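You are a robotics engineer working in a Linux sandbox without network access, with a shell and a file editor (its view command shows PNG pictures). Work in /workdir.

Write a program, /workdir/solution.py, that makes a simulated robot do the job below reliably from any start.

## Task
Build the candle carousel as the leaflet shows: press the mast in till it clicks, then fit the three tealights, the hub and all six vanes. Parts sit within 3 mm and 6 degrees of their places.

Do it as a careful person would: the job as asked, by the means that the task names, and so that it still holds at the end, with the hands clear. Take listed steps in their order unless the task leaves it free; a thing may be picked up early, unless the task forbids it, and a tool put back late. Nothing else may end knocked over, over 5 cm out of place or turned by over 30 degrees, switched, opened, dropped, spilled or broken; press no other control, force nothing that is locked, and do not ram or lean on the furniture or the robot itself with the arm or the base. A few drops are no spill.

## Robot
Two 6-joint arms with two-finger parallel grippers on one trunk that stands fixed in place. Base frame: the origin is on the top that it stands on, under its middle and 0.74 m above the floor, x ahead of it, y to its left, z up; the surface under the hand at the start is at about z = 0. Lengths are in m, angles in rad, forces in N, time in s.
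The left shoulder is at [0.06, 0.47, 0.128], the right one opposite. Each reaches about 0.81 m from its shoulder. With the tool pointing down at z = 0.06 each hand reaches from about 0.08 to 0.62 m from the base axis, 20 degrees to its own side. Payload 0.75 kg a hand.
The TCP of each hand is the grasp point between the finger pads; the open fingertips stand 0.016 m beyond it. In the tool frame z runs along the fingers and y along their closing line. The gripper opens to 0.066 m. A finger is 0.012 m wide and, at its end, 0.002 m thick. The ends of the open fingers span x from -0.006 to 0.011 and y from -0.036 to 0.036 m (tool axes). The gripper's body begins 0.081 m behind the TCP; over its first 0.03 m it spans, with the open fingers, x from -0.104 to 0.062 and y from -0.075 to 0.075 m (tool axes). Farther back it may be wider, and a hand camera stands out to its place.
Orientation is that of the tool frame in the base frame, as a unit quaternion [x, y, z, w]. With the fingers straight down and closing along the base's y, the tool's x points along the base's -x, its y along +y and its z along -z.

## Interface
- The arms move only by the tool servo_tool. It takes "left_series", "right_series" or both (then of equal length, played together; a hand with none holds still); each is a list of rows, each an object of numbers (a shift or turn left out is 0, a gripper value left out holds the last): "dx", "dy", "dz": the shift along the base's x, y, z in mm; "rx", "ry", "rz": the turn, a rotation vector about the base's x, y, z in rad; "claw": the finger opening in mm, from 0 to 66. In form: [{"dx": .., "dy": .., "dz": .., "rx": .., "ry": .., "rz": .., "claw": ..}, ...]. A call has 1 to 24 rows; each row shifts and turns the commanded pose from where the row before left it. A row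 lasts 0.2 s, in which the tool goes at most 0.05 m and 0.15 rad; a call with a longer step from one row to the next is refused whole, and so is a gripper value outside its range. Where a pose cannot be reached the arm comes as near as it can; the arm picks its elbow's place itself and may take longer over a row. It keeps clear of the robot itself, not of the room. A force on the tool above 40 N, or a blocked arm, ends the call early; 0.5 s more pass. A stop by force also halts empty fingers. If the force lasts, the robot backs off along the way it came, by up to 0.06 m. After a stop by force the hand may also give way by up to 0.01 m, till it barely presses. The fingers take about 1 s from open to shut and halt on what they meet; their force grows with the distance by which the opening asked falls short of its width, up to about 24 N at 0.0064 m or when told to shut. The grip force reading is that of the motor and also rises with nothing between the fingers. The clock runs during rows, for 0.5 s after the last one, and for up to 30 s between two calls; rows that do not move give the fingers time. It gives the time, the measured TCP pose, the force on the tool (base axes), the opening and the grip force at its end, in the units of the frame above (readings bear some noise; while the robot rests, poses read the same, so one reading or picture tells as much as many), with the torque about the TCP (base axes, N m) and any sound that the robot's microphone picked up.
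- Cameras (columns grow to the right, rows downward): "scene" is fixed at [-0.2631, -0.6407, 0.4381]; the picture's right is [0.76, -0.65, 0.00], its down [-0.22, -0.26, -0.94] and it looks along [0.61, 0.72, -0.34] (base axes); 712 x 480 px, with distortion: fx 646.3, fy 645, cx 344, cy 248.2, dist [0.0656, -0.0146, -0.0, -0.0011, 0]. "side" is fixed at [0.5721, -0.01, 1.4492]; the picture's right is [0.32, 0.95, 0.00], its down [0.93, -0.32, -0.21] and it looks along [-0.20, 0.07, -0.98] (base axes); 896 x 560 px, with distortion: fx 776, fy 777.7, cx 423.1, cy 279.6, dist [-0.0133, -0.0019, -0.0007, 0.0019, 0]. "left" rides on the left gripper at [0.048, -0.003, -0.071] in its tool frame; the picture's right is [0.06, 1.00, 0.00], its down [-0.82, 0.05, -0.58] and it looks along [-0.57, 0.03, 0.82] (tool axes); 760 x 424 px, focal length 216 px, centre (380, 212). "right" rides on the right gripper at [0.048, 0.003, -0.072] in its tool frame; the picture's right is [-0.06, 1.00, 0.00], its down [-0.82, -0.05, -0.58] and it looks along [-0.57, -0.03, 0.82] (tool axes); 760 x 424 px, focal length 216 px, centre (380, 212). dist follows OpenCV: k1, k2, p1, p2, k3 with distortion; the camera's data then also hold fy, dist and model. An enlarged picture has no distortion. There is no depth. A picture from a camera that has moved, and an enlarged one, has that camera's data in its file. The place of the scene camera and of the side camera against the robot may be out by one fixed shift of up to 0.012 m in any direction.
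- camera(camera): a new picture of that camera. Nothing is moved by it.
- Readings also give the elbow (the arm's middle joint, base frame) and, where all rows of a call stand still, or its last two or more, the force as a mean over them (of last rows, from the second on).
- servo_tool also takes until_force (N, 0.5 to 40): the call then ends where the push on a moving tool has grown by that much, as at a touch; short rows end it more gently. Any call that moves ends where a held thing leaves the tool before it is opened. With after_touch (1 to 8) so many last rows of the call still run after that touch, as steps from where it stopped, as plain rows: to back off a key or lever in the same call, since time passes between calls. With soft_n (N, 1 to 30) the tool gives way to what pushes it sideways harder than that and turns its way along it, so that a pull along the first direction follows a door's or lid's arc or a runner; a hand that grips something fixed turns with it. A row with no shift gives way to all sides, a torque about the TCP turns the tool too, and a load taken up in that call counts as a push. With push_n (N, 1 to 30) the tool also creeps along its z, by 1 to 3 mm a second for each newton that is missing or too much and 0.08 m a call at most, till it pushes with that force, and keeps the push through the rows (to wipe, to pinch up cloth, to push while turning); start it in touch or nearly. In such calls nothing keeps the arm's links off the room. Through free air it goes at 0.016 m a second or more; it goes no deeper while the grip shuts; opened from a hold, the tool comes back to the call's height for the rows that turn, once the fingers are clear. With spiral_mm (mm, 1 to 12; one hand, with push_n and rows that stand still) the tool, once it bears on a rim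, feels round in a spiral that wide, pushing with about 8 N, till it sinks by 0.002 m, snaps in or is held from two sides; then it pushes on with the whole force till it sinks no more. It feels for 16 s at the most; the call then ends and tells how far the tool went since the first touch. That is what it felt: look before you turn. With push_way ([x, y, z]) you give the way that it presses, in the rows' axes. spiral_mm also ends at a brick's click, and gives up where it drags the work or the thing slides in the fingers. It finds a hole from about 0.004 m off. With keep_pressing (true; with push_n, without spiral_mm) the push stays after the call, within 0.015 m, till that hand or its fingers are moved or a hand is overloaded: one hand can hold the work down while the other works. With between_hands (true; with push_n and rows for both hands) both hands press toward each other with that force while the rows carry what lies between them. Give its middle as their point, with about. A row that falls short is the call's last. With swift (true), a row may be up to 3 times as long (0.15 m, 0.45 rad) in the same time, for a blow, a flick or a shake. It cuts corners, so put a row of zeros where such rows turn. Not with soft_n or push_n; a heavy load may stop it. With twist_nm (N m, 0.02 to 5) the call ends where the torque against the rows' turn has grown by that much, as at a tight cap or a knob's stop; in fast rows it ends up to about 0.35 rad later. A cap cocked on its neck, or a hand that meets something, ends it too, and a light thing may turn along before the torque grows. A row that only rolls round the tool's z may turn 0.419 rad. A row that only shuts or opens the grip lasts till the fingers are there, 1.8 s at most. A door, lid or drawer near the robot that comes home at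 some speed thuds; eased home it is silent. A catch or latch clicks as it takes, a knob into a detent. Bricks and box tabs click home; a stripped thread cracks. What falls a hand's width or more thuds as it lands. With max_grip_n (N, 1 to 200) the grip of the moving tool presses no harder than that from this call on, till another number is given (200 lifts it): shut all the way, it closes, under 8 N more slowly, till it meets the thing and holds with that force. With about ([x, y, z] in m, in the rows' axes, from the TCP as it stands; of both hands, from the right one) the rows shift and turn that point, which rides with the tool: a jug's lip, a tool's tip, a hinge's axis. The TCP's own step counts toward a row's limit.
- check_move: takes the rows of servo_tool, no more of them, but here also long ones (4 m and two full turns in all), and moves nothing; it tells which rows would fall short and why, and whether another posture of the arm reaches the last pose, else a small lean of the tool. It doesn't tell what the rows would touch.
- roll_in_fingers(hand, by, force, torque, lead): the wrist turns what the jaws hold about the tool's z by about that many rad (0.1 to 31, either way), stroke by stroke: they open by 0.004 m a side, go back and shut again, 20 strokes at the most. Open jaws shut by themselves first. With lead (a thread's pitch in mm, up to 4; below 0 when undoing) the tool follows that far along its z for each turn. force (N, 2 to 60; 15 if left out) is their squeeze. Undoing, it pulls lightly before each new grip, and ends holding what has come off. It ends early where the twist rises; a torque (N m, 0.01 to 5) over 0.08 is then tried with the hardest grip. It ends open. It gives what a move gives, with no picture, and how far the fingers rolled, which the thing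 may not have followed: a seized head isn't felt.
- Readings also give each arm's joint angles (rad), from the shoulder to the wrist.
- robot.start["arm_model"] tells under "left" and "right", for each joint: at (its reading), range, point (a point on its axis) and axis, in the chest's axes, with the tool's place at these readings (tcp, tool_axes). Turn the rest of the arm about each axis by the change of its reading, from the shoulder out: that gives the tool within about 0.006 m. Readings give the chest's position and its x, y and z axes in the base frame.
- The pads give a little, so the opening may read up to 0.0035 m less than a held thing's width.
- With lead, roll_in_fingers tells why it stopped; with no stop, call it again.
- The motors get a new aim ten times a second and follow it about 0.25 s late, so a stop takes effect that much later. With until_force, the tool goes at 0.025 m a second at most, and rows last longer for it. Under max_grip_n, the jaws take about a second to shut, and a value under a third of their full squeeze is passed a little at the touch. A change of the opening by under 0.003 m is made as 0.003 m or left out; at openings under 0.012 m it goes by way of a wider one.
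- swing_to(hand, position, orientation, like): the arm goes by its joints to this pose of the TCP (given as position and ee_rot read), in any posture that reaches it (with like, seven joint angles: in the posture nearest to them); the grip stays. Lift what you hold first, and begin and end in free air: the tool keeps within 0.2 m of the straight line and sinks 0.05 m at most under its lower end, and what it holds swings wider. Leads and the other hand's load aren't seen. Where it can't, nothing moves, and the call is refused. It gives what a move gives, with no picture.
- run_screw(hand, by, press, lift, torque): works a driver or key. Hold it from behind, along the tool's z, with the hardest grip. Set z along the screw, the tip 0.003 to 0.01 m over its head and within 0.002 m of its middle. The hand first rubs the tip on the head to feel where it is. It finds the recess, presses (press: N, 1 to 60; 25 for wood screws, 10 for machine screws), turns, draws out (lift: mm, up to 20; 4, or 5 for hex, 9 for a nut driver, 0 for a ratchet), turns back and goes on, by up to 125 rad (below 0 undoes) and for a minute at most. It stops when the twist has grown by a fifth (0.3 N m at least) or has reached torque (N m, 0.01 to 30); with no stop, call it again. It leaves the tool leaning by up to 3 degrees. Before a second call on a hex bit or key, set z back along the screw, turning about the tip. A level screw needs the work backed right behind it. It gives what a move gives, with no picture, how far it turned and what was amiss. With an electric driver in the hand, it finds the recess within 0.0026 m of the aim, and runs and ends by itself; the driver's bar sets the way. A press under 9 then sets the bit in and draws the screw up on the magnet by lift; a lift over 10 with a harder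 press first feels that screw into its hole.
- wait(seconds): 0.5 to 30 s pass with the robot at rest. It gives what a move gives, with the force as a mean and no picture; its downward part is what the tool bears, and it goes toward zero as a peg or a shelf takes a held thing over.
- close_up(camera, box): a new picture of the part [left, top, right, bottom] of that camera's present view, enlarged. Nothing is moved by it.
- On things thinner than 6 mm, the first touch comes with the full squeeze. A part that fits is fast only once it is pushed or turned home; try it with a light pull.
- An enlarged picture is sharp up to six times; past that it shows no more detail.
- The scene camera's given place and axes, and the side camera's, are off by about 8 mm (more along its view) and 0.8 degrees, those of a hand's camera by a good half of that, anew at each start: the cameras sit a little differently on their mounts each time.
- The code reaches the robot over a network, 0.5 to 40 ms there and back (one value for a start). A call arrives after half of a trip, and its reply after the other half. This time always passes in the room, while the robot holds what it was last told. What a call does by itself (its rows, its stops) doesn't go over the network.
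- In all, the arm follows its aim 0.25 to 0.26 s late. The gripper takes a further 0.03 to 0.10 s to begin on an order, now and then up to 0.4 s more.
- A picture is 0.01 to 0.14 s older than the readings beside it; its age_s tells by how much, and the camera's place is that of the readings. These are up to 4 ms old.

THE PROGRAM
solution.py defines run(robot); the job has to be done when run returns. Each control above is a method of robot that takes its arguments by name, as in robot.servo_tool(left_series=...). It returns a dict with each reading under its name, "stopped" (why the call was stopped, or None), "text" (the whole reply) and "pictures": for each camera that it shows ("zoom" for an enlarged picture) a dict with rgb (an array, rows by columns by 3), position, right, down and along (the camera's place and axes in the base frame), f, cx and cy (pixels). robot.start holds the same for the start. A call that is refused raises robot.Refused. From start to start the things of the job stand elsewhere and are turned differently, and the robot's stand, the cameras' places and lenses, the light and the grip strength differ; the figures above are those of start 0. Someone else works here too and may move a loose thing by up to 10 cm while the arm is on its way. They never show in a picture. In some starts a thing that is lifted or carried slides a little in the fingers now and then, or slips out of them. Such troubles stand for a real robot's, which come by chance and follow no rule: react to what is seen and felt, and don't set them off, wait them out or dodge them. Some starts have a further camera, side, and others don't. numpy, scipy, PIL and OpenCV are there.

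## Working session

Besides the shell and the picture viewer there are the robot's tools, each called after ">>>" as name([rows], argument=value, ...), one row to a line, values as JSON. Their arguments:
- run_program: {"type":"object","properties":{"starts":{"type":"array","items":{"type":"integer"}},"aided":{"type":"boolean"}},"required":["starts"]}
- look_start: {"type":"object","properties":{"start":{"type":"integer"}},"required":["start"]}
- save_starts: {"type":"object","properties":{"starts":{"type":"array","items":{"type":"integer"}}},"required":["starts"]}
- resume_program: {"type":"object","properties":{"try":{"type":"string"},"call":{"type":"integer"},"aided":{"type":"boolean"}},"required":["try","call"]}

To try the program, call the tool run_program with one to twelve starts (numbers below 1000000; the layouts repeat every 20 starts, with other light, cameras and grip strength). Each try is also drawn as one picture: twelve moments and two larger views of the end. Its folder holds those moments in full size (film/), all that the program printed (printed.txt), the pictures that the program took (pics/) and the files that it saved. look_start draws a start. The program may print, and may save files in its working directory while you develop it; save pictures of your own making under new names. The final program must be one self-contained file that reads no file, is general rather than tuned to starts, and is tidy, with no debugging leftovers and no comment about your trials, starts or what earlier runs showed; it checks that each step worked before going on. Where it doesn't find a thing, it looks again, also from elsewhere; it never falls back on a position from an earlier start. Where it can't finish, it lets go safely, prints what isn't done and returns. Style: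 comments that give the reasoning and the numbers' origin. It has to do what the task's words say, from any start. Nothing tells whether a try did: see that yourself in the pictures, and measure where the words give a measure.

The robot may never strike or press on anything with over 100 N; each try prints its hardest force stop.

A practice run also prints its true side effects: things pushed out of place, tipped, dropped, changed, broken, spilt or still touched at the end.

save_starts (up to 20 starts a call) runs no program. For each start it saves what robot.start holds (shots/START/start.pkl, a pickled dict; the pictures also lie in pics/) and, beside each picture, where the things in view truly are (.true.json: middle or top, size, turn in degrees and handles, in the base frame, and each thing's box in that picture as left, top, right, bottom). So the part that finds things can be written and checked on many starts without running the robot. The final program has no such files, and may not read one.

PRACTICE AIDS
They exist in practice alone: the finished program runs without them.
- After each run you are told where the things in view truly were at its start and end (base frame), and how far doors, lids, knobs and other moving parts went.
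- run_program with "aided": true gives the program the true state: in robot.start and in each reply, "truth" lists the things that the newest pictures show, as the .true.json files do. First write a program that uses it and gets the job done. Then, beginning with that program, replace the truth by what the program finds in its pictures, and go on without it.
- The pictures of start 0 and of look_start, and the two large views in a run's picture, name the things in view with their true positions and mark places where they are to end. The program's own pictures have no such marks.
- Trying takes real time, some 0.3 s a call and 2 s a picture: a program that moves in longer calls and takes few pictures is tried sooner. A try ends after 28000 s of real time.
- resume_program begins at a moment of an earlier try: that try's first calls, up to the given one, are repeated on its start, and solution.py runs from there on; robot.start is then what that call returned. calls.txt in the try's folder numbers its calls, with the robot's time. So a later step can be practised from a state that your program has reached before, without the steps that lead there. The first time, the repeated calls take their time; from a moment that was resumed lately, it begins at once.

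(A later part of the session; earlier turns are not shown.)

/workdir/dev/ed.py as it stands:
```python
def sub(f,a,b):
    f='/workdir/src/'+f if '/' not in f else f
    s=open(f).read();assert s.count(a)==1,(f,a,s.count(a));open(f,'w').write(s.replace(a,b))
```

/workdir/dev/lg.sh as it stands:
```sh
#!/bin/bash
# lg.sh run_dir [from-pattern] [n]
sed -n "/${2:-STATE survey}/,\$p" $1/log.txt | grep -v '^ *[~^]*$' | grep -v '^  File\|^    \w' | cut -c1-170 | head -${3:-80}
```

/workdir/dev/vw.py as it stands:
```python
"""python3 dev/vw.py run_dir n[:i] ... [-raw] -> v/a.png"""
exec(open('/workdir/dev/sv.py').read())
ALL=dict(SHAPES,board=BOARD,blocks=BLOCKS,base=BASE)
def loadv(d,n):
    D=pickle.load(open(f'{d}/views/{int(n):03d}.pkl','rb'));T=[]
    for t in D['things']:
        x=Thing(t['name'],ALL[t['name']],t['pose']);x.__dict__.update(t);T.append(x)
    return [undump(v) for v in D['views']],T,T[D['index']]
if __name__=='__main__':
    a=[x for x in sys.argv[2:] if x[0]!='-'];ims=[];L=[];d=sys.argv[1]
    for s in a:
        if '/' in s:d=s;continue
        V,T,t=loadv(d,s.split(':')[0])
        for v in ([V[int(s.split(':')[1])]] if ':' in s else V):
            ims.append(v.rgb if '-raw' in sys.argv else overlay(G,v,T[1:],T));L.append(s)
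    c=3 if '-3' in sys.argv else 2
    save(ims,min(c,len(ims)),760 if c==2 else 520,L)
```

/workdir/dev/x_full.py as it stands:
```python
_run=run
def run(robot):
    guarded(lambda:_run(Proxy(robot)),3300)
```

>>> run_program(starts=[25,30,34,37], aided=true)

```text
start 25: the program ran to its end; ended at 703 s after 474 calls; force stops 0; side effects: none; picture: runs/023_start25/film.png
truly, at the start (base frame, m): red heart tealight middle [0.197, 0.272, 0.021], turned 55.0 degrees; red heart tealight middle [0.143, 0.183, 0.015], turned -53.0 degrees; red heart tealight middle [0.255, 0.344, 0.021], turned 113.0 degrees; fan hub middle [0.435, 0.229, 0.026], turned 116.0 degrees; petal vane middle [0.125, -0.002, 0.013], turned 146.0 degrees; petal vane middle [0.309, -0.192, 0.021], turned 143.0 degrees; petal vane middle [0.43, -0.174, 0.019], turned -134.0 degrees; petal vane middle [0.104, -0.239, 0.011], turned 64.0 degrees; petal vane middle [0.294, -0.416, 0.014], turned -160.0 degrees; petal vane middle [0.403, -0.328, 0.016], turned 17.0 degrees; brass mast middle [0.393, 0.13, 0.088], turned -90.0 degrees; carousel base middle [0.313, -0.02, 0.019], turned -90.0 degrees; teal work board middle [0.323, -0.02, 0.014], turned -90.0 degrees; candle carousel leaflet middle [0.595, -0.033, 0.133], turned -89.0 degrees
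truly, at the end (base frame, m): red heart tealight middle [0.263, -0.021, 0.035], turned -86.0 degrees; red heart tealight middle [0.142, 0.183, 0.015], turned -53.0 degrees; red heart tealight middle [0.338, 0.023, 0.035], turned 150.0 degrees; fan hub middle [0.313, -0.02, 0.161], turned 79.0 degrees; petal vane middle [0.359, -0.061, 0.161], turned -41.0 degrees; petal vane middle [0.371, 0.0, 0.161], turned 19.0 degrees; petal vane middle [0.255, -0.04, 0.161], turned -161.0 degrees; petal vane middle [0.267, 0.02, 0.161], turned 139.0 degrees; petal vane middle [0.325, 0.04, 0.161], turned 79.0 degrees; petal vane middle [0.302, -0.081, 0.161], turned -101.0 degrees; brass mast middle [0.313, -0.02, 0.09], turned -32.0 degrees
Not done: 1 of 3 tealight(s) not fitted.

start 30: the program ran to its end; ended at 662 s after 460 calls; force stops 0; side effects: none; picture: runs/023_start30/film.png
truly, at the start (base frame, m): red heart tealight middle [0.26, 0.397, 0.021], turned -166.0 degrees; red heart tealight middle [0.162, -0.015, 0.012], turned -156.0 degrees; red heart tealight middle [0.203, 0.336, 0.018], turned 30.0 degrees; fan hub middle [0.459, 0.356, 0.026], turned 133.0 degrees; petal vane middle [0.284, -0.084, 0.019], turned -18.0 degrees; petal vane middle [0.447, -0.181, 0.015], turned -52.0 degrees; petal vane middle [0.491, 0.224, 0.019], turned 75.0 degrees; petal vane middle [0.292, -0.347, 0.019], turned -109.0 degrees; petal vane middle [0.342, -0.225, 0.023], turned -82.0 degrees; petal vane middle [0.452, -0.296, 0.019], turned 62.0 degrees; brass mast middle [0.443, 0.18, 0.088], turned -90.0 degrees; carousel base middle [0.363, 0.03, 0.019], turned -90.0 degrees; teal work board middle [0.373, 0.03, 0.014], turned -90.0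 degrees; candle carousel leaflet middle [0.64, 0.03, 0.133], turned -90.0 degrees
truly, at the end (base frame, m): red heart tealight middle [0.387, -0.014, 0.035], turned 30.0 degrees; red heart tealight middle [0.314, 0.029, 0.035], turned -91.0 degrees; red heart tealight middle [0.39, 0.072, 0.035], turned 148.0 degrees; fan hub middle [0.363, 0.03, 0.161], turned -17.0 degrees; petal vane middle [0.304, 0.048, 0.161], turned 163.0 degrees; petal vane middle [0.377, -0.03, 0.161], turned -77.0 degrees; petal vane middle [0.407, 0.072, 0.161], turned 43.0 degrees; petal vane middle [0.422, 0.012, 0.161], turned -17.0 degrees; petal vane middle [0.318, -0.012, 0.161], turned -137.0 degrees; petal vane middle [0.349, 0.09, 0.161], turned 103.0 degrees; brass mast middle [0.363, 0.03, 0.09], turned 178.0 degrees

start 34: the program ran to its end; ended at 637 s after 440 calls; force stops 0; side effects: none; picture: runs/023_start34/film.png
truly, at the start (base frame, m): red heart tealight middle [0.233, 0.32, 0.021], turned 32.0 degrees; red heart tealight middle [0.164, -0.07, 0.021], turned -171.0 degrees; red heart tealight middle [0.159, 0.17, 0.02], turned 34.0 degrees; fan hub middle [0.425, 0.175, 0.026], turned -167.0 degrees; petal vane middle [0.159, -0.306, 0.01], turned 69.0 degrees; petal vane middle [0.308, -0.246, 0.029], turned -90.0 degrees; petal vane middle [0.387, -0.191, 0.021], turned -4.0 degrees; petal vane middle [0.26, -0.437, 0.015], turned 99.0 degrees; petal vane middle [0.468, -0.311, 0.019], turned 168.0 degrees; petal vane middle [0.38, -0.415, 0.019], turned -134.0 degrees; brass mast middle [0.393, 0.08, 0.088], turned -90.0 degrees; carousel base middle [0.313, -0.07, 0.019], turned -90.0 degrees; teal work board middle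 [0.323, -0.07, 0.014], turned -90.0 degrees; candle carousel leaflet middle [0.603, -0.059, 0.133], turned -90.0 degrees
truly, at the end (base frame, m): red heart tealight middle [0.338, -0.113, 0.035], turned 29.0 degrees; red heart tealight middle [0.264, -0.071, 0.035], turned -90.0 degrees; red heart tealight middle [0.339, -0.028, 0.035], turned 149.0 degrees; fan hub middle [0.313, -0.07, 0.161], turned 142.0 degrees; petal vane middle [0.37, -0.047, 0.161], turned 22.0 degrees; petal vane middle [0.362, -0.107, 0.161], turned -38.0 degrees; petal vane middle [0.256, -0.093, 0.161], turned -158.0 degrees; petal vane middle [0.305, -0.131, 0.161], turned -98.0 degrees; petal vane middle [0.265, -0.032, 0.161], turned 142.0 degrees; petal vane middle [0.322, -0.009, 0.161], turned 82.0 degrees; brass mast middle [0.313, -0.07, 0.09], turned -85.0 degrees; carousel base middle [0.313, -0.07, 0.019], turned -90.0 degrees

start 37: the program ran to its end; ended at 545 s after 400 calls; force stops 0; side effects: none; picture: runs/023_start37/film.png
truly, at the start (base frame, m): red heart tealight middle [0.248, 0.265, 0.021], turned 141.0 degrees; red heart tealight middle [0.264, 0.36, 0.021], turned 72.0 degrees; red heart tealight middle [0.153, 0.243, 0.018], turned 89.0 degrees; fan hub middle [0.327, 0.253, 0.026], turned -90.0 degrees; petal vane middle [0.11, -0.003, 0.011], turned 154.0 degrees; petal vane middle [0.308, -0.196, 0.029], turned -90.0 degrees; petal vane middle [0.454, 0.111, 0.019], turned -92.0 degrees; petal vane middle [0.199, -0.335, 0.019], turned 142.0 degrees; petal vane middle [0.387, -0.287, 0.03], turned 17.0 degrees; petal vane middle [0.407, -0.394, 0.014], turned -148.0 degrees; brass mast middle [0.393, 0.13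, 0.088], turned -90.0 degrees; carousel base middle [0.313, -0.02, 0.019], turned -90.0 degrees; teal work board middle [0.323, -0.02, 0.014], turned -90.0 degrees; candle carousel leaflet middle [0.59, -0.02, 0.133], turned -90.0 degrees
truly, at the end (base frame, m): red heart tealight middle [0.263, -0.019, 0.035], turned -90.0 degrees; red heart tealight middle [0.339, -0.064, 0.035], turned 29.0 degrees; red heart tealight middle [0.337, 0.022, 0.035], turned 151.0 degrees; fan hub middle [0.313, -0.02, 0.161], turned 145.0 degrees; petal vane middle [0.263, 0.015, 0.161], turned 145.0 degrees; petal vane middle [0.308, -0.081, 0.161], turned -95.0 degrees; petal vane middle [0.257, -0.046, 0.161], turned -155.0 degrees; petal vane middle [0.318, 0.041, 0.161], turned 85.0 degrees; petal vane middle [0.363, -0.055, 0.161], turned -35.0 degrees; petal vane middle [0.369, 0.006, 0.161], turned 25.0 degrees; brass mast middle [0.313, -0.02, 0.09], turned -32.0 degrees
```

```bash
cd /workdir
for s in 25 30 34 37; do echo == $s; tail -1 runs/023_start$s/log.txt; grep -a 'Trouble:\|Lost:\|Error' runs/023_start$s/log.txt | sort | uniq -c; done; grep -a 'PLAN\|DELIVER\|STATE\|Trouble:\|Lost:' runs/023_start25/log.txt | cut -c1-170 | head -30
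```

```text
== 25
 474   703 real 1281.4419033527374 cpu 95.414517394
     21 <run_path>.Trouble: no tealight can be taken
      3 <run_path>.Trouble: the tealight has shifted
== 30
 460   662 real 1179.8058767318726 cpu 85.73993553
      7 <run_path>.Trouble: the hub has turned
== 34
 440   637 real 1138.7044162750244 cpu 74.084222871
      1 <run_path>.Trouble: the vane has shifted
== 37
 400   545 real 971.4687554836273 cpu 57.459703302
  36    54 STATE survey call 36
  36    54 PLAN mast [ 70. 150.  88.] l w12 lean15 c0.39 -> l w12 lean15 c0.42 on base yaw 60 spin 0
  51    76 DELIVER mast l w12 lean-1 c0.00 -> l w12 lean16 c0.40 on base yaw 60 spin 0
  63    90 STATE mast1 call 63
  63    90 PLAN tealight [-180.27  202.     14.41] l w39 lean7 c0.40 -> l w39 lean20 c0.48 on board yaw 150 spin 0
<run_path>.Trouble: the tealight has shifted
  65    96 STATE tealight0 call 65
  65    96 PLAN tealight [-181.88  202.91   17.16] l w39 lean13 c0.39 -> l w39 lean10 c0.44 on board yaw 150 spin 0
<run_path>.Trouble: the tealight has shifted
  67   100 STATE tealight0 call 67
  67   100 PLAN tealight [-181.65  203.75   16.72] l w39 lean8 c0.41 -> l w39 lean10 c0.68 on base yaw 60 spin 0
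<run_path>.Trouble: the tealight has shifted
  69   104 STATE tealight0 call 69
  69   104 PLAN tealight [-125.9   292.16   20.05] l w39 lean20 c0.38 -> l w39 lean20 c0.63 on base yaw 180 spin 0
  82   117 DELIVER tealight l w39 lean-1 c0.00 -> l w39 lean19 c0.40 on base yaw 180 spin 0
  90   129 STATE tealight1 call 90
  90   129 PLAN tealight [-67.85 364.81  20.54] l w39 lean20 c0.38 -> l w39 lean20 c0.65 on base yaw 60 spin 0
 101   144 DELIVER tealight l w39 lean-1 c0.00 -> l w39 lean18 c0.42 on base yaw 60 spin 0
 110   154 STATE tealight2 call 110
<run_path>.Trouble: no tealight can be taken
 110   154 STATE tealight2 call 110
<run_path>.Trouble: no tealight can be taken
 110   154 STATE tealight2 call 110
<run_path>.Trouble: no tealight can be taken
 110   154 STATE tealight2 call 110
<run_path>.Trouble: no tealight can be taken
 110   154 STATE tealight2 call 110
<run_path>.Trouble: no tealight can be taken
 110   154 STATE tealight2 call 110
<run_path>.Trouble: no tealight can be taken
```

View /workdir/runs/023_start37/film.png

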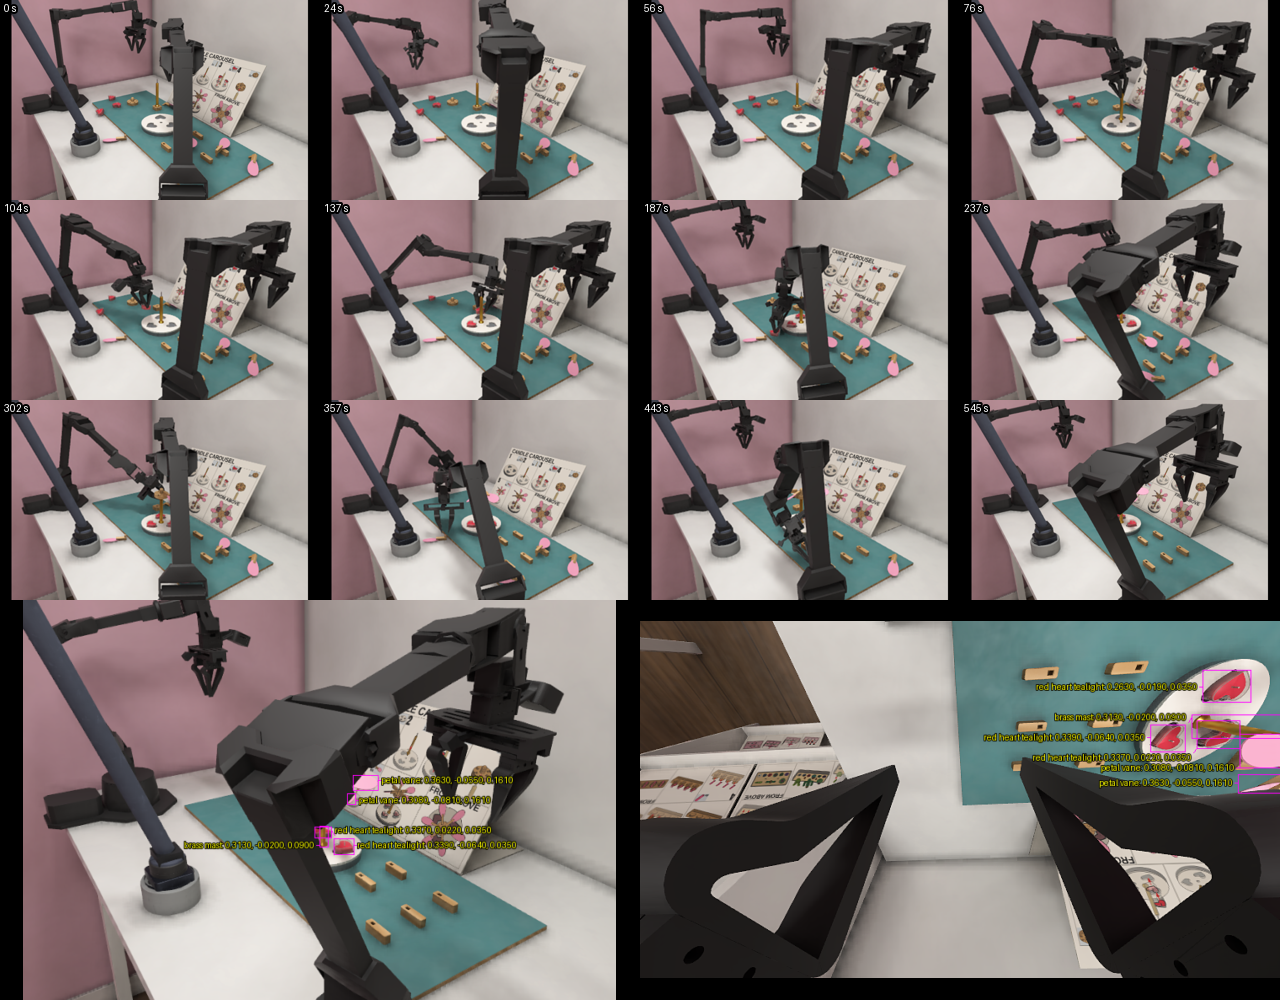

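```bash
cd /workdir; dev/lg.sh runs/023_start25 'STATE mast1' 16; grep -a '^ *[0-9]* *[0-9]* tealight' runs/023_start25/log.txt | cut -c1-200; python3 dev/vw.py runs/023_start25 6 7 8 9
```

```text
  63    90 STATE mast1 call 63
  63    90 PLAN tealight [-180.27  202.     14.41] l w39 lean7 c0.40 -> l w39 lean20 c0.48 on board yaw 150 spin 0
  65    96 refit tealight share 0.74 266 [ -4.23  -1.44   2.52 -11.21  12.6   -1.65]
  65    96    view 6 ERR [-0.6  0.1  2.1] yaw -0.8 tilt 10.3/16 true [-181.  203.   15.] -53
  65    96 TROUBLE Traceback (most recent call last):
<run_path>.Trouble: the tealight has shifted
  65    96 STATE tealight0 call 65
  65    96 PLAN tealight [-181.88  202.91   17.16] l w39 lean13 c0.39 -> l w39 lean10 c0.44 on board yaw 150 spin 0
  67   100 refit tealight share 0.62 260 [-0.11 -0.79 -0.07 -7.93  0.96 -3.19]
  67   100    view 7 ERR [-0.4  0.9  1.7] yaw -4.8 tilt 18.2/16 true [-181.  203.   15.] -53
  67   100 TROUBLE Traceback (most recent call last):
<run_path>.Trouble: the tealight has shifted
  67   100 STATE tealight0 call 67
  67   100 PLAN tealight [-181.65  203.75   16.72] l w39 lean8 c0.41 -> l w39 lean10 c0.68 on base yaw 60 spin 0
  69   104 refit tealight share 0.46 256 [  0.11  -6.43 -14.01   5.1   -0.72   7.26]
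  69   104    view 8 ERR [ -0.8  -6.5 -12.1] yaw 3.0 tilt 13.1/16 true [-181.  203.   15.] -53
  36    54 tealight [1.02 0.53 0.51 1.02 0.5  0.49] share 0.63 [-126.19  292.18    9.01]
  36    54 tealight [0.98 0.51 0.5  0.97 0.46 0.49] share 0.61 [-70.11 366.33   9.13]
  36    54 tealight [0.8  0.33 0.5 ] share 0.62 [-177.92  206.12    4.23]
```

View /workdir/v/a.png

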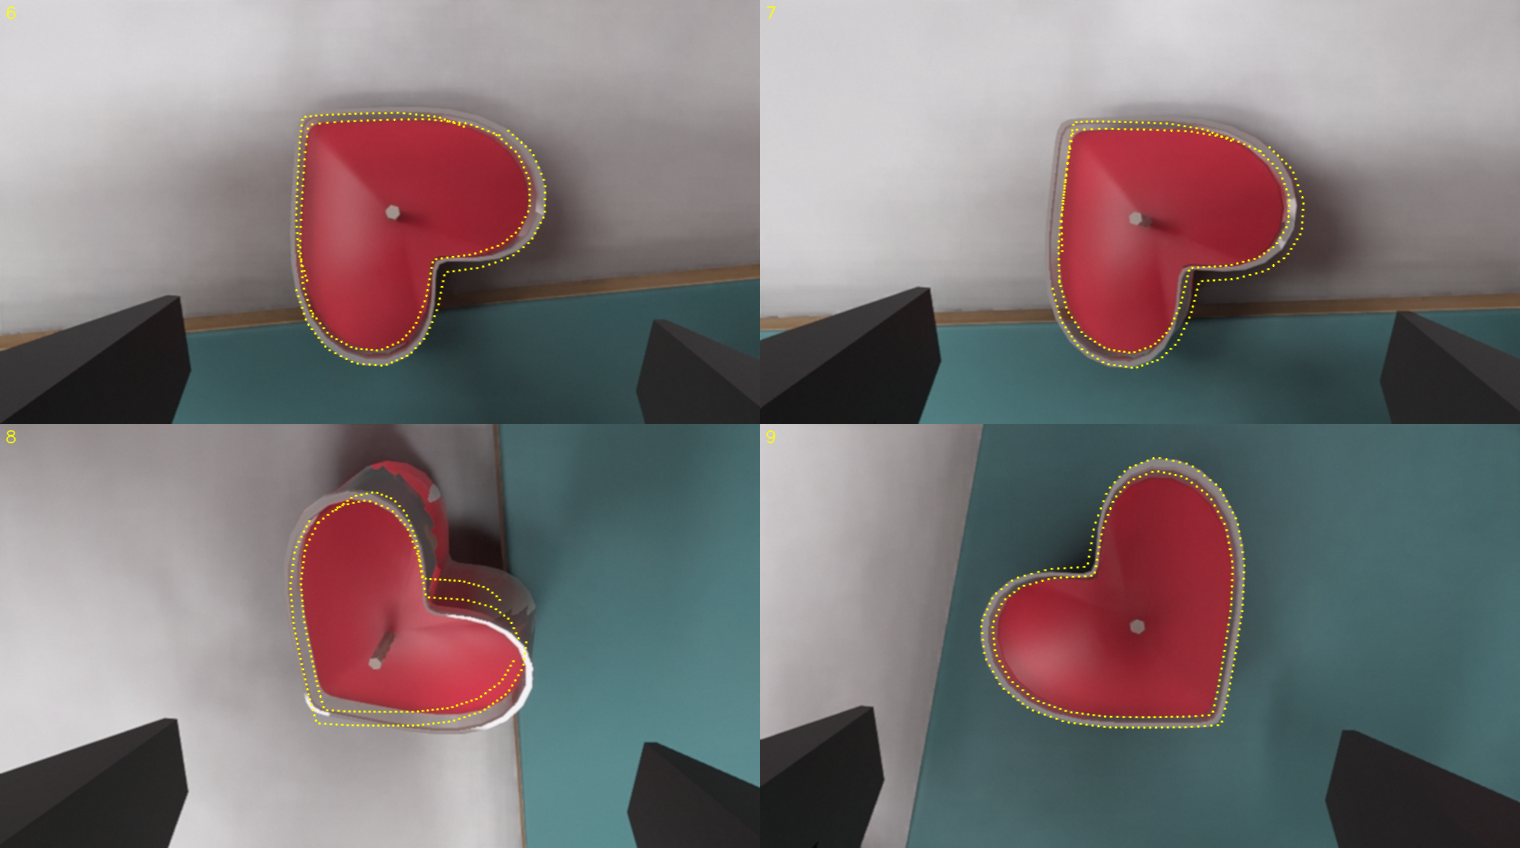

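```bash
cd /workdir; grep -a -B12 'hub has turned' runs/023_start30/log.txt | grep -v '^ *[~^]*$' | grep -v '^  File\|^    \w' | cut -c1-150 | head -5;  dev/lg.sh runs/023_start30 'STATE hub1' 1000 | grep -v 'view\|lowered\|at grasp\|shut on\|refit vane\|TROUBLE' | cut -c1-140 | head -120
```

```text
 245   379    view 48 ERR [-0.2  0.   0.2] yaw 0.4 tilt 1.5/2 true [ 48. -24. 191.] -23
 246   379 rotor -34 0.71 0.55
 246   379 refit hub share 0.85 214 [-0.44 -0.63  0.43 -0.89 -0.52  2.38]
 246   379    view 49 ERR [-0.6 -0.4  0.4] yaw 20.6 tilt 1.0/2 true [-10.   0. 161.] -23
 246   379 TROUBLE Traceback (most recent call last):
 181   289 STATE hub1 call 181
 181   289 PLAN vane [ -88.48 -113.82   19.33] r w2 lean43 c0.97 -> MEET(r w2 lean63 c0.84) l w9 lean16 c0.55 on hub yaw 97 spin 0
 194   306 DELIVER vane r w2 lean-1 c0.00 -> MEET(r w2 lean87 c0.70) l w9 lean16 c0.55 on hub yaw 97 spin 0
 207   326 DELIVER vane l w9 lean-1 c0.00 -> l w9 lean15 c0.39 on hub yaw 157 spin 0
 210   336 refit hub share 0.93 121 [ 0.25 -0.34 -0.6  -0.26 -0.1  -0.11]
 219   344 rotor 0 0.93 0.93
 219   344 refit hub share 0.95 258 [ 0.25 -0.46 -0.12 -1.43 -1.94  0.4 ]
 221   344 rotor 0 0.94 0.94
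 221   344 refit hub share 0.94 259 [ 0.29 -0.5  -0.19 -1.45 -1.9  -0.05]
 221   344 off seat vane 0.5 mm 1.4 deg [ 0.01 -0.45  0.03]
 221   344 STATE vane1 call 221
 221   344 PLAN vane [  73.8  -211.74   15.49] r w16 lean51 c1.25 -> MEET(r w16 lean74 c0.80) l w9 lean44 c1.27 on hub yaw -23 spin 0
 231   358 DELIVER vane r w16 lean-1 c0.00 -> MEET(r w16 lean78 c0.80) l w9 lean44 c1.27 on hub yaw -23 spin 0
 243   373 DELIVER vane l w9 lean-1 c0.00 -> l w9 lean43 c0.51 on hub yaw -23 spin 0
 246   379 rotor -34 0.71 0.55
 246   379 refit hub share 0.85 214 [-0.44 -0.63  0.43 -0.89 -0.52  2.38]
<run_path>.Trouble: the hub has turned
 246   379 STATE vane1 call 246
 247   379 DELIVER vane l w9 lean-1 c0.00 -> l w9 lean44 c0.50 on hub yaw -2 spin 0
 250   381 rotor -20 0.76 0.53
 250   381 refit hub share 0.92 223 [-0.06 -0.69 -0.02 -1.46 -1.87 -0.28]
<run_path>.Trouble: the hub has turned
 250   381 STATE vane1 call 250
 251   381 DELIVER vane l w9 lean-1 c0.00 -> l w9 lean45 c0.52 on hub yaw -23 spin 0
 254   383 rotor 16 0.74 0.59
 254   383 refit hub share 0.85 226 [-0.   -0.63  0.1  -0.98 -0.35  1.34]
<run_path>.Trouble: the hub has turned
 254   383 STATE vane1 call 254
 255   383 DELIVER vane l w9 lean-1 c0.00 -> l w9 lean43 c0.50 on hub yaw -5 spin 0
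 258   385 rotor 32 0.74 0.56
 258   385 refit hub share 0.90 217 [-0.34 -0.69 -0.03 -1.41 -1.72  0.7 ]
<run_path>.Trouble: the hub has turned
 258   385 STATE vane1 call 258
 259   385 DELIVER vane l w9 lean-1 c0.00 -> l w9 lean45 c0.52 on hub yaw -23 spin 0
 262   387 rotor 22 0.73 0.57
 262   387 refit hub share 0.86 222 [-0.05 -0.78  0.36 -1.08 -0.54 -4.79]
 271   395 rotor -18 0.69 0.55
 271   395 refit hub share 0.91 234 [-0.44 -0.25 -0.05 -0.56 -0.22  7.92]
<run_path>.Trouble: the hub has turned
 271   395 STATE vane1 call 271
 272   395 DELIVER vane l w9 lean-1 c0.00 -> l w9 lean44 c0.51 on hub yaw -24 spin 0
 275   397 rotor 22 0.73 0.56
 275   397 refit hub share 0.82 230 [-0.71 -0.38  0.1  -0.15  1.14 -2.3 ]
<run_path>.Trouble: the hub has turned
 275   397 STATE vane1 call 275
 276   397 DELIVER vane l w9 lean-1 c0.00 -> l w9 lean42 c0.49 on hub yaw -10 spin 0
 279   399 rotor 38 0.72 0.56
 279   399 refit hub share 0.89 209 [-0.58 -0.36 -0.14 -0.6  -0.15  6.27]
<run_path>.Trouble: the hub has turned
 279   399 STATE vane1 call 279
 280   399 DELIVER vane l w9 lean-1 c0.00 -> l w9 lean44 c0.52 on hub yaw -84 spin 0
 285   410 rotor -26 0.74 0.66
 285   410 refit hub share 0.88 173 [-0.99 -0.06 -0.28 -0.01 -0.08 -0.01]
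 294   419 rotor 6 1.24 0.96
 294   419 refit hub share 0.91 269 [-0.46 -0.3  -0.38  1.61 -0.39  2.33]
 296   419 rotor 4 1.26 1.12
 296   419 refit hub share 0.92 269 [-0.43 -0.42 -0.46  1.59 -0.39 -0.07]
 296   419 off seat vane 1.4 mm 1.1 deg [-0.22  1.28  0.62]
 296   419 STATE vane2 call 296
 296   419 PLAN vane [118.54 194.78  19.55] l w15 lean14 c1.47 -> MEET(l w15 lean76 c0.78) r w9 lean44 c1.26 on hub yaw 39 spin 0
 305   433 DELIVER vane l w15 lean-1 c0.00 -> MEET(l w15 lean58 c0.85) r w9 lean29 c0.94 on hub yaw 39 spin 0
 317   457 DELIVER vane r w9 lean-1 c0.00 -> r w9 lean29 c0.52 on hub yaw 39 spin 0
 323   477 rotor -8 0.63 0.60
 323   477 refit hub share 0.89 103 [ 0.05  0.25  0.02  1.59 -1.44 -0.28]
 331   486 rotor 0 1.03 1.03
 331   486 refit hub share 0.92 167 [-0.6  -0.27 -0.42  0.21 -0.03  3.39]
 333   486 rotor 118 0.99 0.89
 333   486 refit hub share 0.89 167 [-0.49 -0.25 -0.83  0.18 -0.13  0.17]
 333   486 off seat vane 1.2 mm 3.2 deg [ 0.55 -0.93  0.63]
 333   486 STATE vane3 call 333
 333   486 PLAN vane [ -30.87 -255.32   22.88] r w9 lean40 c0.48 -> r w9 lean17 c0.60 on hub yaw -138 spin 0
 345   506 DELIVER vane r w9 lean-1 c0.00 -> r w9 lean17 c0.45 on hub yaw -138 spin 0
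 349   521 rotor 118 0.69 0.58
 349   521 refit hub share 0.87 177 [-0.54 -0.18 -0.56  0.22 -0.04 -0.36]
 360   532 rotor 0 1.31 1.31
 360   532 refit hub share 0.93 228 [-0.2   0.09 -0.45  0.84 -1.02 -1.14]
 362   532 rotor 0 1.26 1.26
 362   532 refit hub share 0.89 198 [-0.25  0.05 -0.57  0.56 -0.83 -0.03]
 362   532 off seat vane 0.7 mm 2.1 deg [-0.06  0.01 -0.74]
 362   532 STATE vane4 call 362
 362   532 PLAN vane [  78.51 -325.8    19.85] r w2 lean42 c0.46 -> MEET(r w2 lean85 c0.90) l w9 lean17 c0.55 on hub yaw 100 spin 0
 373   554 DELIVER vane r w2 lean-1 c0.00 -> MEET(r w2 lean84 c0.90) l w9 lean17 c0.55 on hub yaw 100 spin 0
 389   576 DELIVER vane l w9 lean-1 c0.00 -> l w9 lean16 c0.39 on hub yaw 100 spin 0
 392   581 rotor 0 1.29 1.29
 392   581 refit hub share 0.90 39 [-0.15 -0.14  0.04  0.23 -0.75  0.16]
 404   592 rotor 2 1.90 1.30
 404   592 refit hub share 0.98 163 [-0.46 -0.26  0.21 -0.   -0.98  2.43]
 406   592 rotor 0 1.90 1.90
 406   592 refit hub share 0.96 161 [-0.53 -0.16  0.21  0.43 -0.67  0.17]
 406   592 off seat vane 1.0 mm 2.3 deg [ 0.28 -0.31 -0.93]
 406   592 STATE vane5 call 406
 406   592 PLAN vane [ -81.45 -377.42   18.88] r w2 lean47 c0.49 -> MEET(r w2 lean82 c1.01) l w9 lean14 c0.79 on hub yaw -17 spin 0
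 417   614 DELIVER vane r w2 lean-1 c0.00 -> MEET(r w2 lean82 c1.02) l w9 lean14 c0.79 on hub yaw -17 spin 0
 428   633 DELIVER vane l w9 lean-1 c0.00 -> l w9 lean14 c0.53 on hub yaw -17 spin 0
 431   638 rotor 0 1.25 1.25
 431   638 refit hub share 0.72 93 [-0.28 -0.38  0.31 -0.81 -2.49 -1.11]
 441   648 rotor 2 1.74 1.70
 441   648 refit hub share 0.99 147 [-0.59  0.63 -0.46 -0.11 -1.1   0.63]
 443   648 rotor 0 1.88 1.88
 443   648 refit hub share 0.96 147 [-0.76  0.58 -0.6  -0.05 -1.15  0.66]
 443   648 off seat vane 1.2 mm 1.2 deg [-0.01 -0.34 -1.18]
 443   648 STATE vane6 call 443
 445   648 rotor 0 1.93 1.93
 445   648 refit hub share 0.97 147 [-0.69  0.68 -0.71 -0.02 -1.16 -0.1 ]
 445   648 off seat vane 1.3 mm 1.7 deg [-0.44 -0.51 -1.15]
 448   650 rotor 0 2.35 2.35
 448   650 refit hub share 0.96 190 [-0.33  0.17 -1.06  0.13 -0.33 -0.04]
 448   650 off seat vane 0.7 mm 0.6 deg [ 0.32  0.17 -0.59]
 451   652 rotor 0 2.30 2.30
 451   652 refit hub share 0.95 190 [-0.47  0.01 -0.84  0.45 -0.6  -0.21]
 451   652 off seat vane 0.6 mm 1.2 deg [-0.06 -0.27 -0.54]
 453   652 rotor -120 2.31 2.31
 453   652 refit hub share 0.95 198 [-0.56  0.19 -0.66  0.5  -0.56  0.51]
 453   652 off seat vane 0.2 mm 1.2 deg [-0.18 -0.03 -0.08]
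 455   652 rotor 0 2.28 2.28
 455   652 refit hub share 0.96 188 [-0.56  0.19 -0.78  0.58 -0.62 -0.87]
 455   652 off seat vane 0.2 mm 0.9 deg [-0.07 -0.21 -0.02]
 457   652 rotor 0 2.28 2.28
 457   652 refit hub share 0.96 187 [-0.54  0.13 -0.96  0.57 -0.69 -0.45]
 457   652 off seat vane 0.7 mm 2.1 deg [-0.37  0.53 -0.19]
```

```bash
cd /workdir; grep -a -B9 -A12 ' drag' runs/023_start*/log.txt | grep -v 'TROUBLE' | cut -c14-150 | head -50; grep -a -B12 'has shifted' runs/023_start34/log.txt | grep -a 'refit\|view\|PLAN' | cut -c1-150; grep -a -h 'off seat teal\|off seat mast\|off seat hub' runs/023_start*/log.txt | cut -c11-
```

```text
t25/log.txt- 384   583 refit vane share 0.93 197 [ 0.45 -0.22 -0.76  1.08 -1.99  0.09]
t25/log.txt- 384   583    view 75 ERR [-0.1 -0.  -1.6] yaw -0.3 tilt 5.1/5 true [-66. -25. 159.] -156
t25/log.txt- 384   583 off seat vane 0.9 mm 2.3 deg [ 0.45 -0.22 -0.76]
t25/log.txt- 384   583 STATE vane5 call 384
t25/log.txt- 384   583 PLAN vane [ -29.36 -396.16   13.31] r w2 lean39 c0.63 -> MEET(r w2 lean42 c1.24) l w9 lean16 c1.52 on hub yaw 92 s
t25/log.txt- 387   587 rotor 2 1.43 1.34
t25/log.txt- 387   587 refit hub share 0.97 155 [ 0.38 -0.05 -0.15  0.62 -1.08  0.24]
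t25/log.txt- 387   587    view 76 ERR [ 0.1 -0.2 -0.2] yaw -0.2 tilt 1.2/2 true [-10.   0. 161.] 24
t25/log.txt- 393   593 at grasp [-0.77  0.65 -0.68]
t25/log.txt: 393   593 drag 68.29357980082816 68.29357980082816
t25/log.txt- 398   598 rotor -12 1.75 -0.11
t25/log.txt- 398   598 refit hub share 0.94 155 [ 0.19 -0.66 -0.23 -0.77 -0.35 -2.59]
t25/log.txt- 398   598    view 77 ERR [ 0.1 -0.4 -0.2] yaw -1.5 tilt 0.8/0 true [-10.   0. 161.] 79
t25/log.txt- 401   600 rotor 2 1.76 1.25
t25/log.txt- 401   600 refit hub share 0.96 157 [ 0.03 -0.46 -0.17 -0.46 -0.37  1.61]
t25/log.txt- 401   600    view 78 ERR [-0.1 -0.3 -0.2] yaw 0.1 tilt 0.6/0 true [-10.   0. 161.] 79
t25/log.txt- 401   600 PLAN vane [ -29.36 -396.16   13.31] r w2 lean39 c0.63 -> MEET(r w2 lean62 c1.13) l w9 lean16 c0.56 on hub yaw 79 s
t25/log.txt- 403   607 refit vane share 0.93 223 [-0.92  0.85 -1.12 -0.14  0.12  1.17]
t25/log.txt- 403   607    view 79 ERR [-1.   0.2 -1.7] yaw 0.4 tilt 84.2/85 true [ -29. -396.   14.] -160
t25/log.txt- 409   613 at grasp [-0.34  0.05  1.27]
t25/log.txt- 410   614 shut on 0.7 of 1.7 32.9
t25/log.txt- 413   616 refit vane share 0.89 201 [ 0.96 -0.76  0.36  0.17 -1.65 -0.27]

t34/log.txt- 311   460 refit vane share 0.86 244 [ 0.2   0.18  0.17  1.12  0.27 -0.03]
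t34/log.txt- 311   460    view 69 ERR [ 0.5  0.5 -0.7] yaw -0.5 tilt 2.5/3 true [ 41. -35. 161.] -34
t34/log.txt- 311   460 off seat vane 0.3 mm 1.2 deg [0.2  0.18 0.17]
t34/log.txt- 311   460 STATE vane4 call 311
t34/log.txt- 311   460 PLAN vane [  57.29 -345.53   19.14] r w2 lean44 c0.49 -> MEET(r w2 lean89 c1.08) l w9 lean17 c1.55 on hub yaw 89 s
t34/log.txt- 315   470 rotor 0 1.66 1.66
t34/log.txt- 315   470 refit hub share 0.91 192 [ 0.12  0.07 -0.67 -0.11 -0.12  0.26]
t34/log.txt- 315   470    view 70 ERR [ 0.1  0.1 -0.7] yaw -0.2 tilt 0.2/0 true [-10.   0. 161.] 86
t34/log.txt- 321   477 at grasp [ 0.24 -1.09  0.16]
t34/log.txt: 321   477 drag 63.73155173497856 63.73155173497856
t34/log.txt- 326   482 rotor -14 1.73 0.12
t34/log.txt- 326   482 refit hub share 0.93 166 [ 0.36 -0.03 -0.41 -0.21 -0.76  0.2 ]
t34/log.txt- 326   482    view 71 ERR [ 0.1  0.  -0.4] yaw 0.7 tilt 0.8/0 true [-10.   0. 161.] 135
t34/log.txt- 329   484 rotor 0 1.70 1.70
t34/log.txt- 329   484 refit hub share 0.95 168 [ 0.37  0.05 -0.39 -0.15 -0.82  0.2 ]
t34/log.txt- 329   484    view 72 ERR [ 0.1  0.1 -0.4] yaw 0.9 tilt 0.8/0 true [-10.   0. 161.] 135
t34/log.txt- 329   484 PLAN vane [  57.29 -345.53   19.14] r w2 lean44 c0.49 -> MEET(r w2 lean35 c1.02) l w9 lean17 c0.65 on hub yaw 76 s
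t34/log.txt- 331   490 refit vane share 0.92 246 [-0.55  0.36 -1.44 -0.76  0.19  0.32]
t34/log.txt- 331   490    view 73 ERR [-0.3 -0.  -0.9] yaw -0.3 tilt 77.6/80 true [  57. -345.   19.] -134
t34/log.txt- 337   497 at grasp [ 0.49  0.41 -1.72]
t34/log.txt- 338   498 shut on 0.8 of 1.7 28.1
t34/log.txt- 341   500 refit vane share 0.88 199 [-0.66 -0.05  0.97 -0.86  0.67 -1.37]
 206   297 PLAN vane [ -15.24 -175.36   28.91] r w9 lean1 c0.45 -> r w9 lean2 c0.47 on hub yaw -93 spin 0
 208   301 refit vane share 0.82 273 [ 1.76  5.44  9.86  3.76 -5.71 -1.12]
 208   301    view 44 ERR [0.6 6.  6.7] yaw -1.4 tilt 6.3/0 true [ -15. -176.   29.] -90
 off seat tealight 299.8 mm 145.9 deg [-66.23 292.27 -14.95]
 off seat tealight 364.5 mm 25.9 deg [-141.23  335.58  -14.95]
 off seat tealight 286.2 mm 94.1 deg [-141.23  248.97  -14.95]
 off seat tealight 365.2 mm 155.1 deg [ -8.13 364.73 -14.46]
 off seat tealight 417.0 mm 84.9 deg [-83.13 408.04 -14.46]
 off seat tealight 332.1 mm 35.1 deg [-83.13 321.43 -14.46]
 off seat tealight 235.8 mm 39.4 deg [-117.23  202.42  -20.2 ]
 off seat tealight 314.5 mm 83.8 deg [-192.23  245.73  -20.2 ]
 off seat tealight 252.4 mm 157.3 deg [-192.23  159.12  -20.2 ]
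 off seat mast 0.8 mm 0.4 deg [0.42 0.37 0.13]
 off seat tealight 0.9 mm 2.2 deg [ 0.6  -0.3   0.28]
 off seat tealight 2.1 mm 0.4 deg [-0.13  0.18 -2.04]
 off seat hub 0.9 mm 0.5 deg [ 0.25 -0.41 -0.79]
 off seat tealight 371.9 mm 75.5 deg [-53.17 367.7  -14.47]
 off seat tealight 431.2 mm 164.5 deg [-128.17  411.    -14.47]
 off seat tealight 349.0 mm 44.5 deg [-128.17  324.4   -14.47]
 off seat tealight 159.1 mm 66.1 deg [-151.13  -44.81  -23.68]
 off seat tealight 227.6 mm 173.9 deg [-226.13   -1.5   -23.68]
 off seat tealight 244.1 mm 53.9 deg [-226.13  -88.11  -23.68]
 off seat tealight 325.5 mm 119.5 deg [-107.02  306.45  -16.99]
 off seat tealight 395.9 mm 13.6 deg [-182.02  349.75  -16.99]
 off seat tealight 321.5 mm 121.4 deg [-182.02  263.15  -16.99]
 off seat mast 1.0 mm 0.5 deg [-0.38 -0.58  0.8 ]
 off seat tealight 2.5 mm 0.7 deg [ 0.3  -1.68 -1.76]
 off seat tealight 3.3 mm 4.5 deg [ 2.61 -2.32 -1.92]
 off seat tealight 1.9 mm 1.5 deg [ 1.11 -0.85  1.18]
 off seat tealight 1.8 mm 0.5 deg [-0.6  -0.57 -1.66]
 off seat tealight 2.1 mm 0.6 deg [-0.71 -0.67 -1.87]
 off seat tealight 1.6 mm 1.4 deg [ 0.24 -0.56 -1.38]
 off seat tealight 9.5 mm 5.7 deg [ 2.    0.48 -8.82]
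 off seat tealight 1.6 mm 1.7 deg [ 1.26 -0.98 -0.34]
 off seat hub 0.5 mm 0.1 deg [-0.24 -0.21 -0.35]
 off seat tealight 391.8 mm 122.9 deg [-30.51 390.53 -14.56]
 off seat tealight 446.9 mm 3.1 deg [-105.51  433.83  -14.56]
 off seat tealight 362.8 mm 117.1 deg [-105.51  347.22  -14.56]
 off seat tealight 99.7 mm 81.5 deg [-98.86   0.59 -14.9 ]
 off seat tealight 180.3 mm 158.5 deg [-173.86   43.9   -14.9 ]
 off seat tealight 179.9 mm 38.5 deg [-173.86  -42.71  -14.9 ]
 off seat tealight 261.6 mm 123.9 deg [-99.63 240.16 -15.59]
 off seat tealight 335.4 mm 18.3 deg [-174.63  283.46  -15.59]
 off seat tealight 265.8 mm 117.7 deg [-174.63  196.86  -15.59]
 off seat mast 1.3 mm 0.3 deg [0.36 0.86 0.5 ]
 off seat tealight 2.4 mm 8.3 deg [ 2.19 -1.67 -1.88]
 off seat tealight 1.4 mm 0.2 deg [ 0.97  0.08 -0.94]
 off seat tealight 1.8 mm 0.5 deg [ 0.4   0.65 -1.65]
 off seat tealight 2.8 mm 8.3 deg [-2.3   0.67 -2.5 ]
 off seat tealight 1.0 mm 0.6 deg [-0.07  0.89 -0.57]
 off seat tealight 0.3 mm 0.5 deg [-0.14  0.03 -0.25]
 off seat tealight 1.3 mm 0.8 deg [ 0.61  0.25 -1.08]
 off seat tealight 1.0 mm 0.5 deg [ 0.69 -0.13 -0.71]
 off seat hub 0.8 mm 0.6 deg [ 0.55  0.14 -0.46]
 off seat tealight 379.8 mm 161.9 deg [  0.99 379.83 -14.5 ]
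 off seat tealight 429.8 mm 41.9 deg [-74.01 423.13 -14.5 ]
 off seat tealight 344.3 mm 78.1 deg [-74.01 336.53 -14.5 ]
 off seat tealight 286.1 mm 128.0 deg [-15.51 285.1  -14.24]
 off seat tealight 341.4 mm 112.0 deg [-90.51 328.4  -14.24]
 off seat tealight 258.5 mm 8.0 deg [-90.51 241.8  -14.24]
 off seat tealight 286.1 mm 178.3 deg [-106.46  263.46  -17.58]
 off seat tealight 359.1 mm 60.6 deg [-181.46  306.76  -17.58]
 off seat tealight 288.1 mm 64.0 deg [-181.46  220.16  -17.58]
 off seat mast 1.3 mm 0.4 deg [-0.42  0.12  0.97]
 off seat tealight 1.3 mm 10.9 deg [-2.53  0.58 -0.53]
 off seat tealight 1.1 mm 0.7 deg [-0.19  1.06  0.1 ]
 off seat tealight 1.3 mm 1.6 deg [-0.07 -1.1  -0.5 ]
 off seat tealight 1.8 mm 1.3 deg [ 0.7  -0.18 -1.57]
 off seat tealight 2.1 mm 1.2 deg [ 0.76 -0.3  -1.87]
 off seat tealight 2.3 mm 0.6 deg [-0.91  1.2  -1.76]
 off seat tealight 1.3 mm 0.8 deg [-0.69 -0.36 -0.98]
 off seat hub 0.7 mm 0.2 deg [ 0.13 -0.28 -0.56]
```

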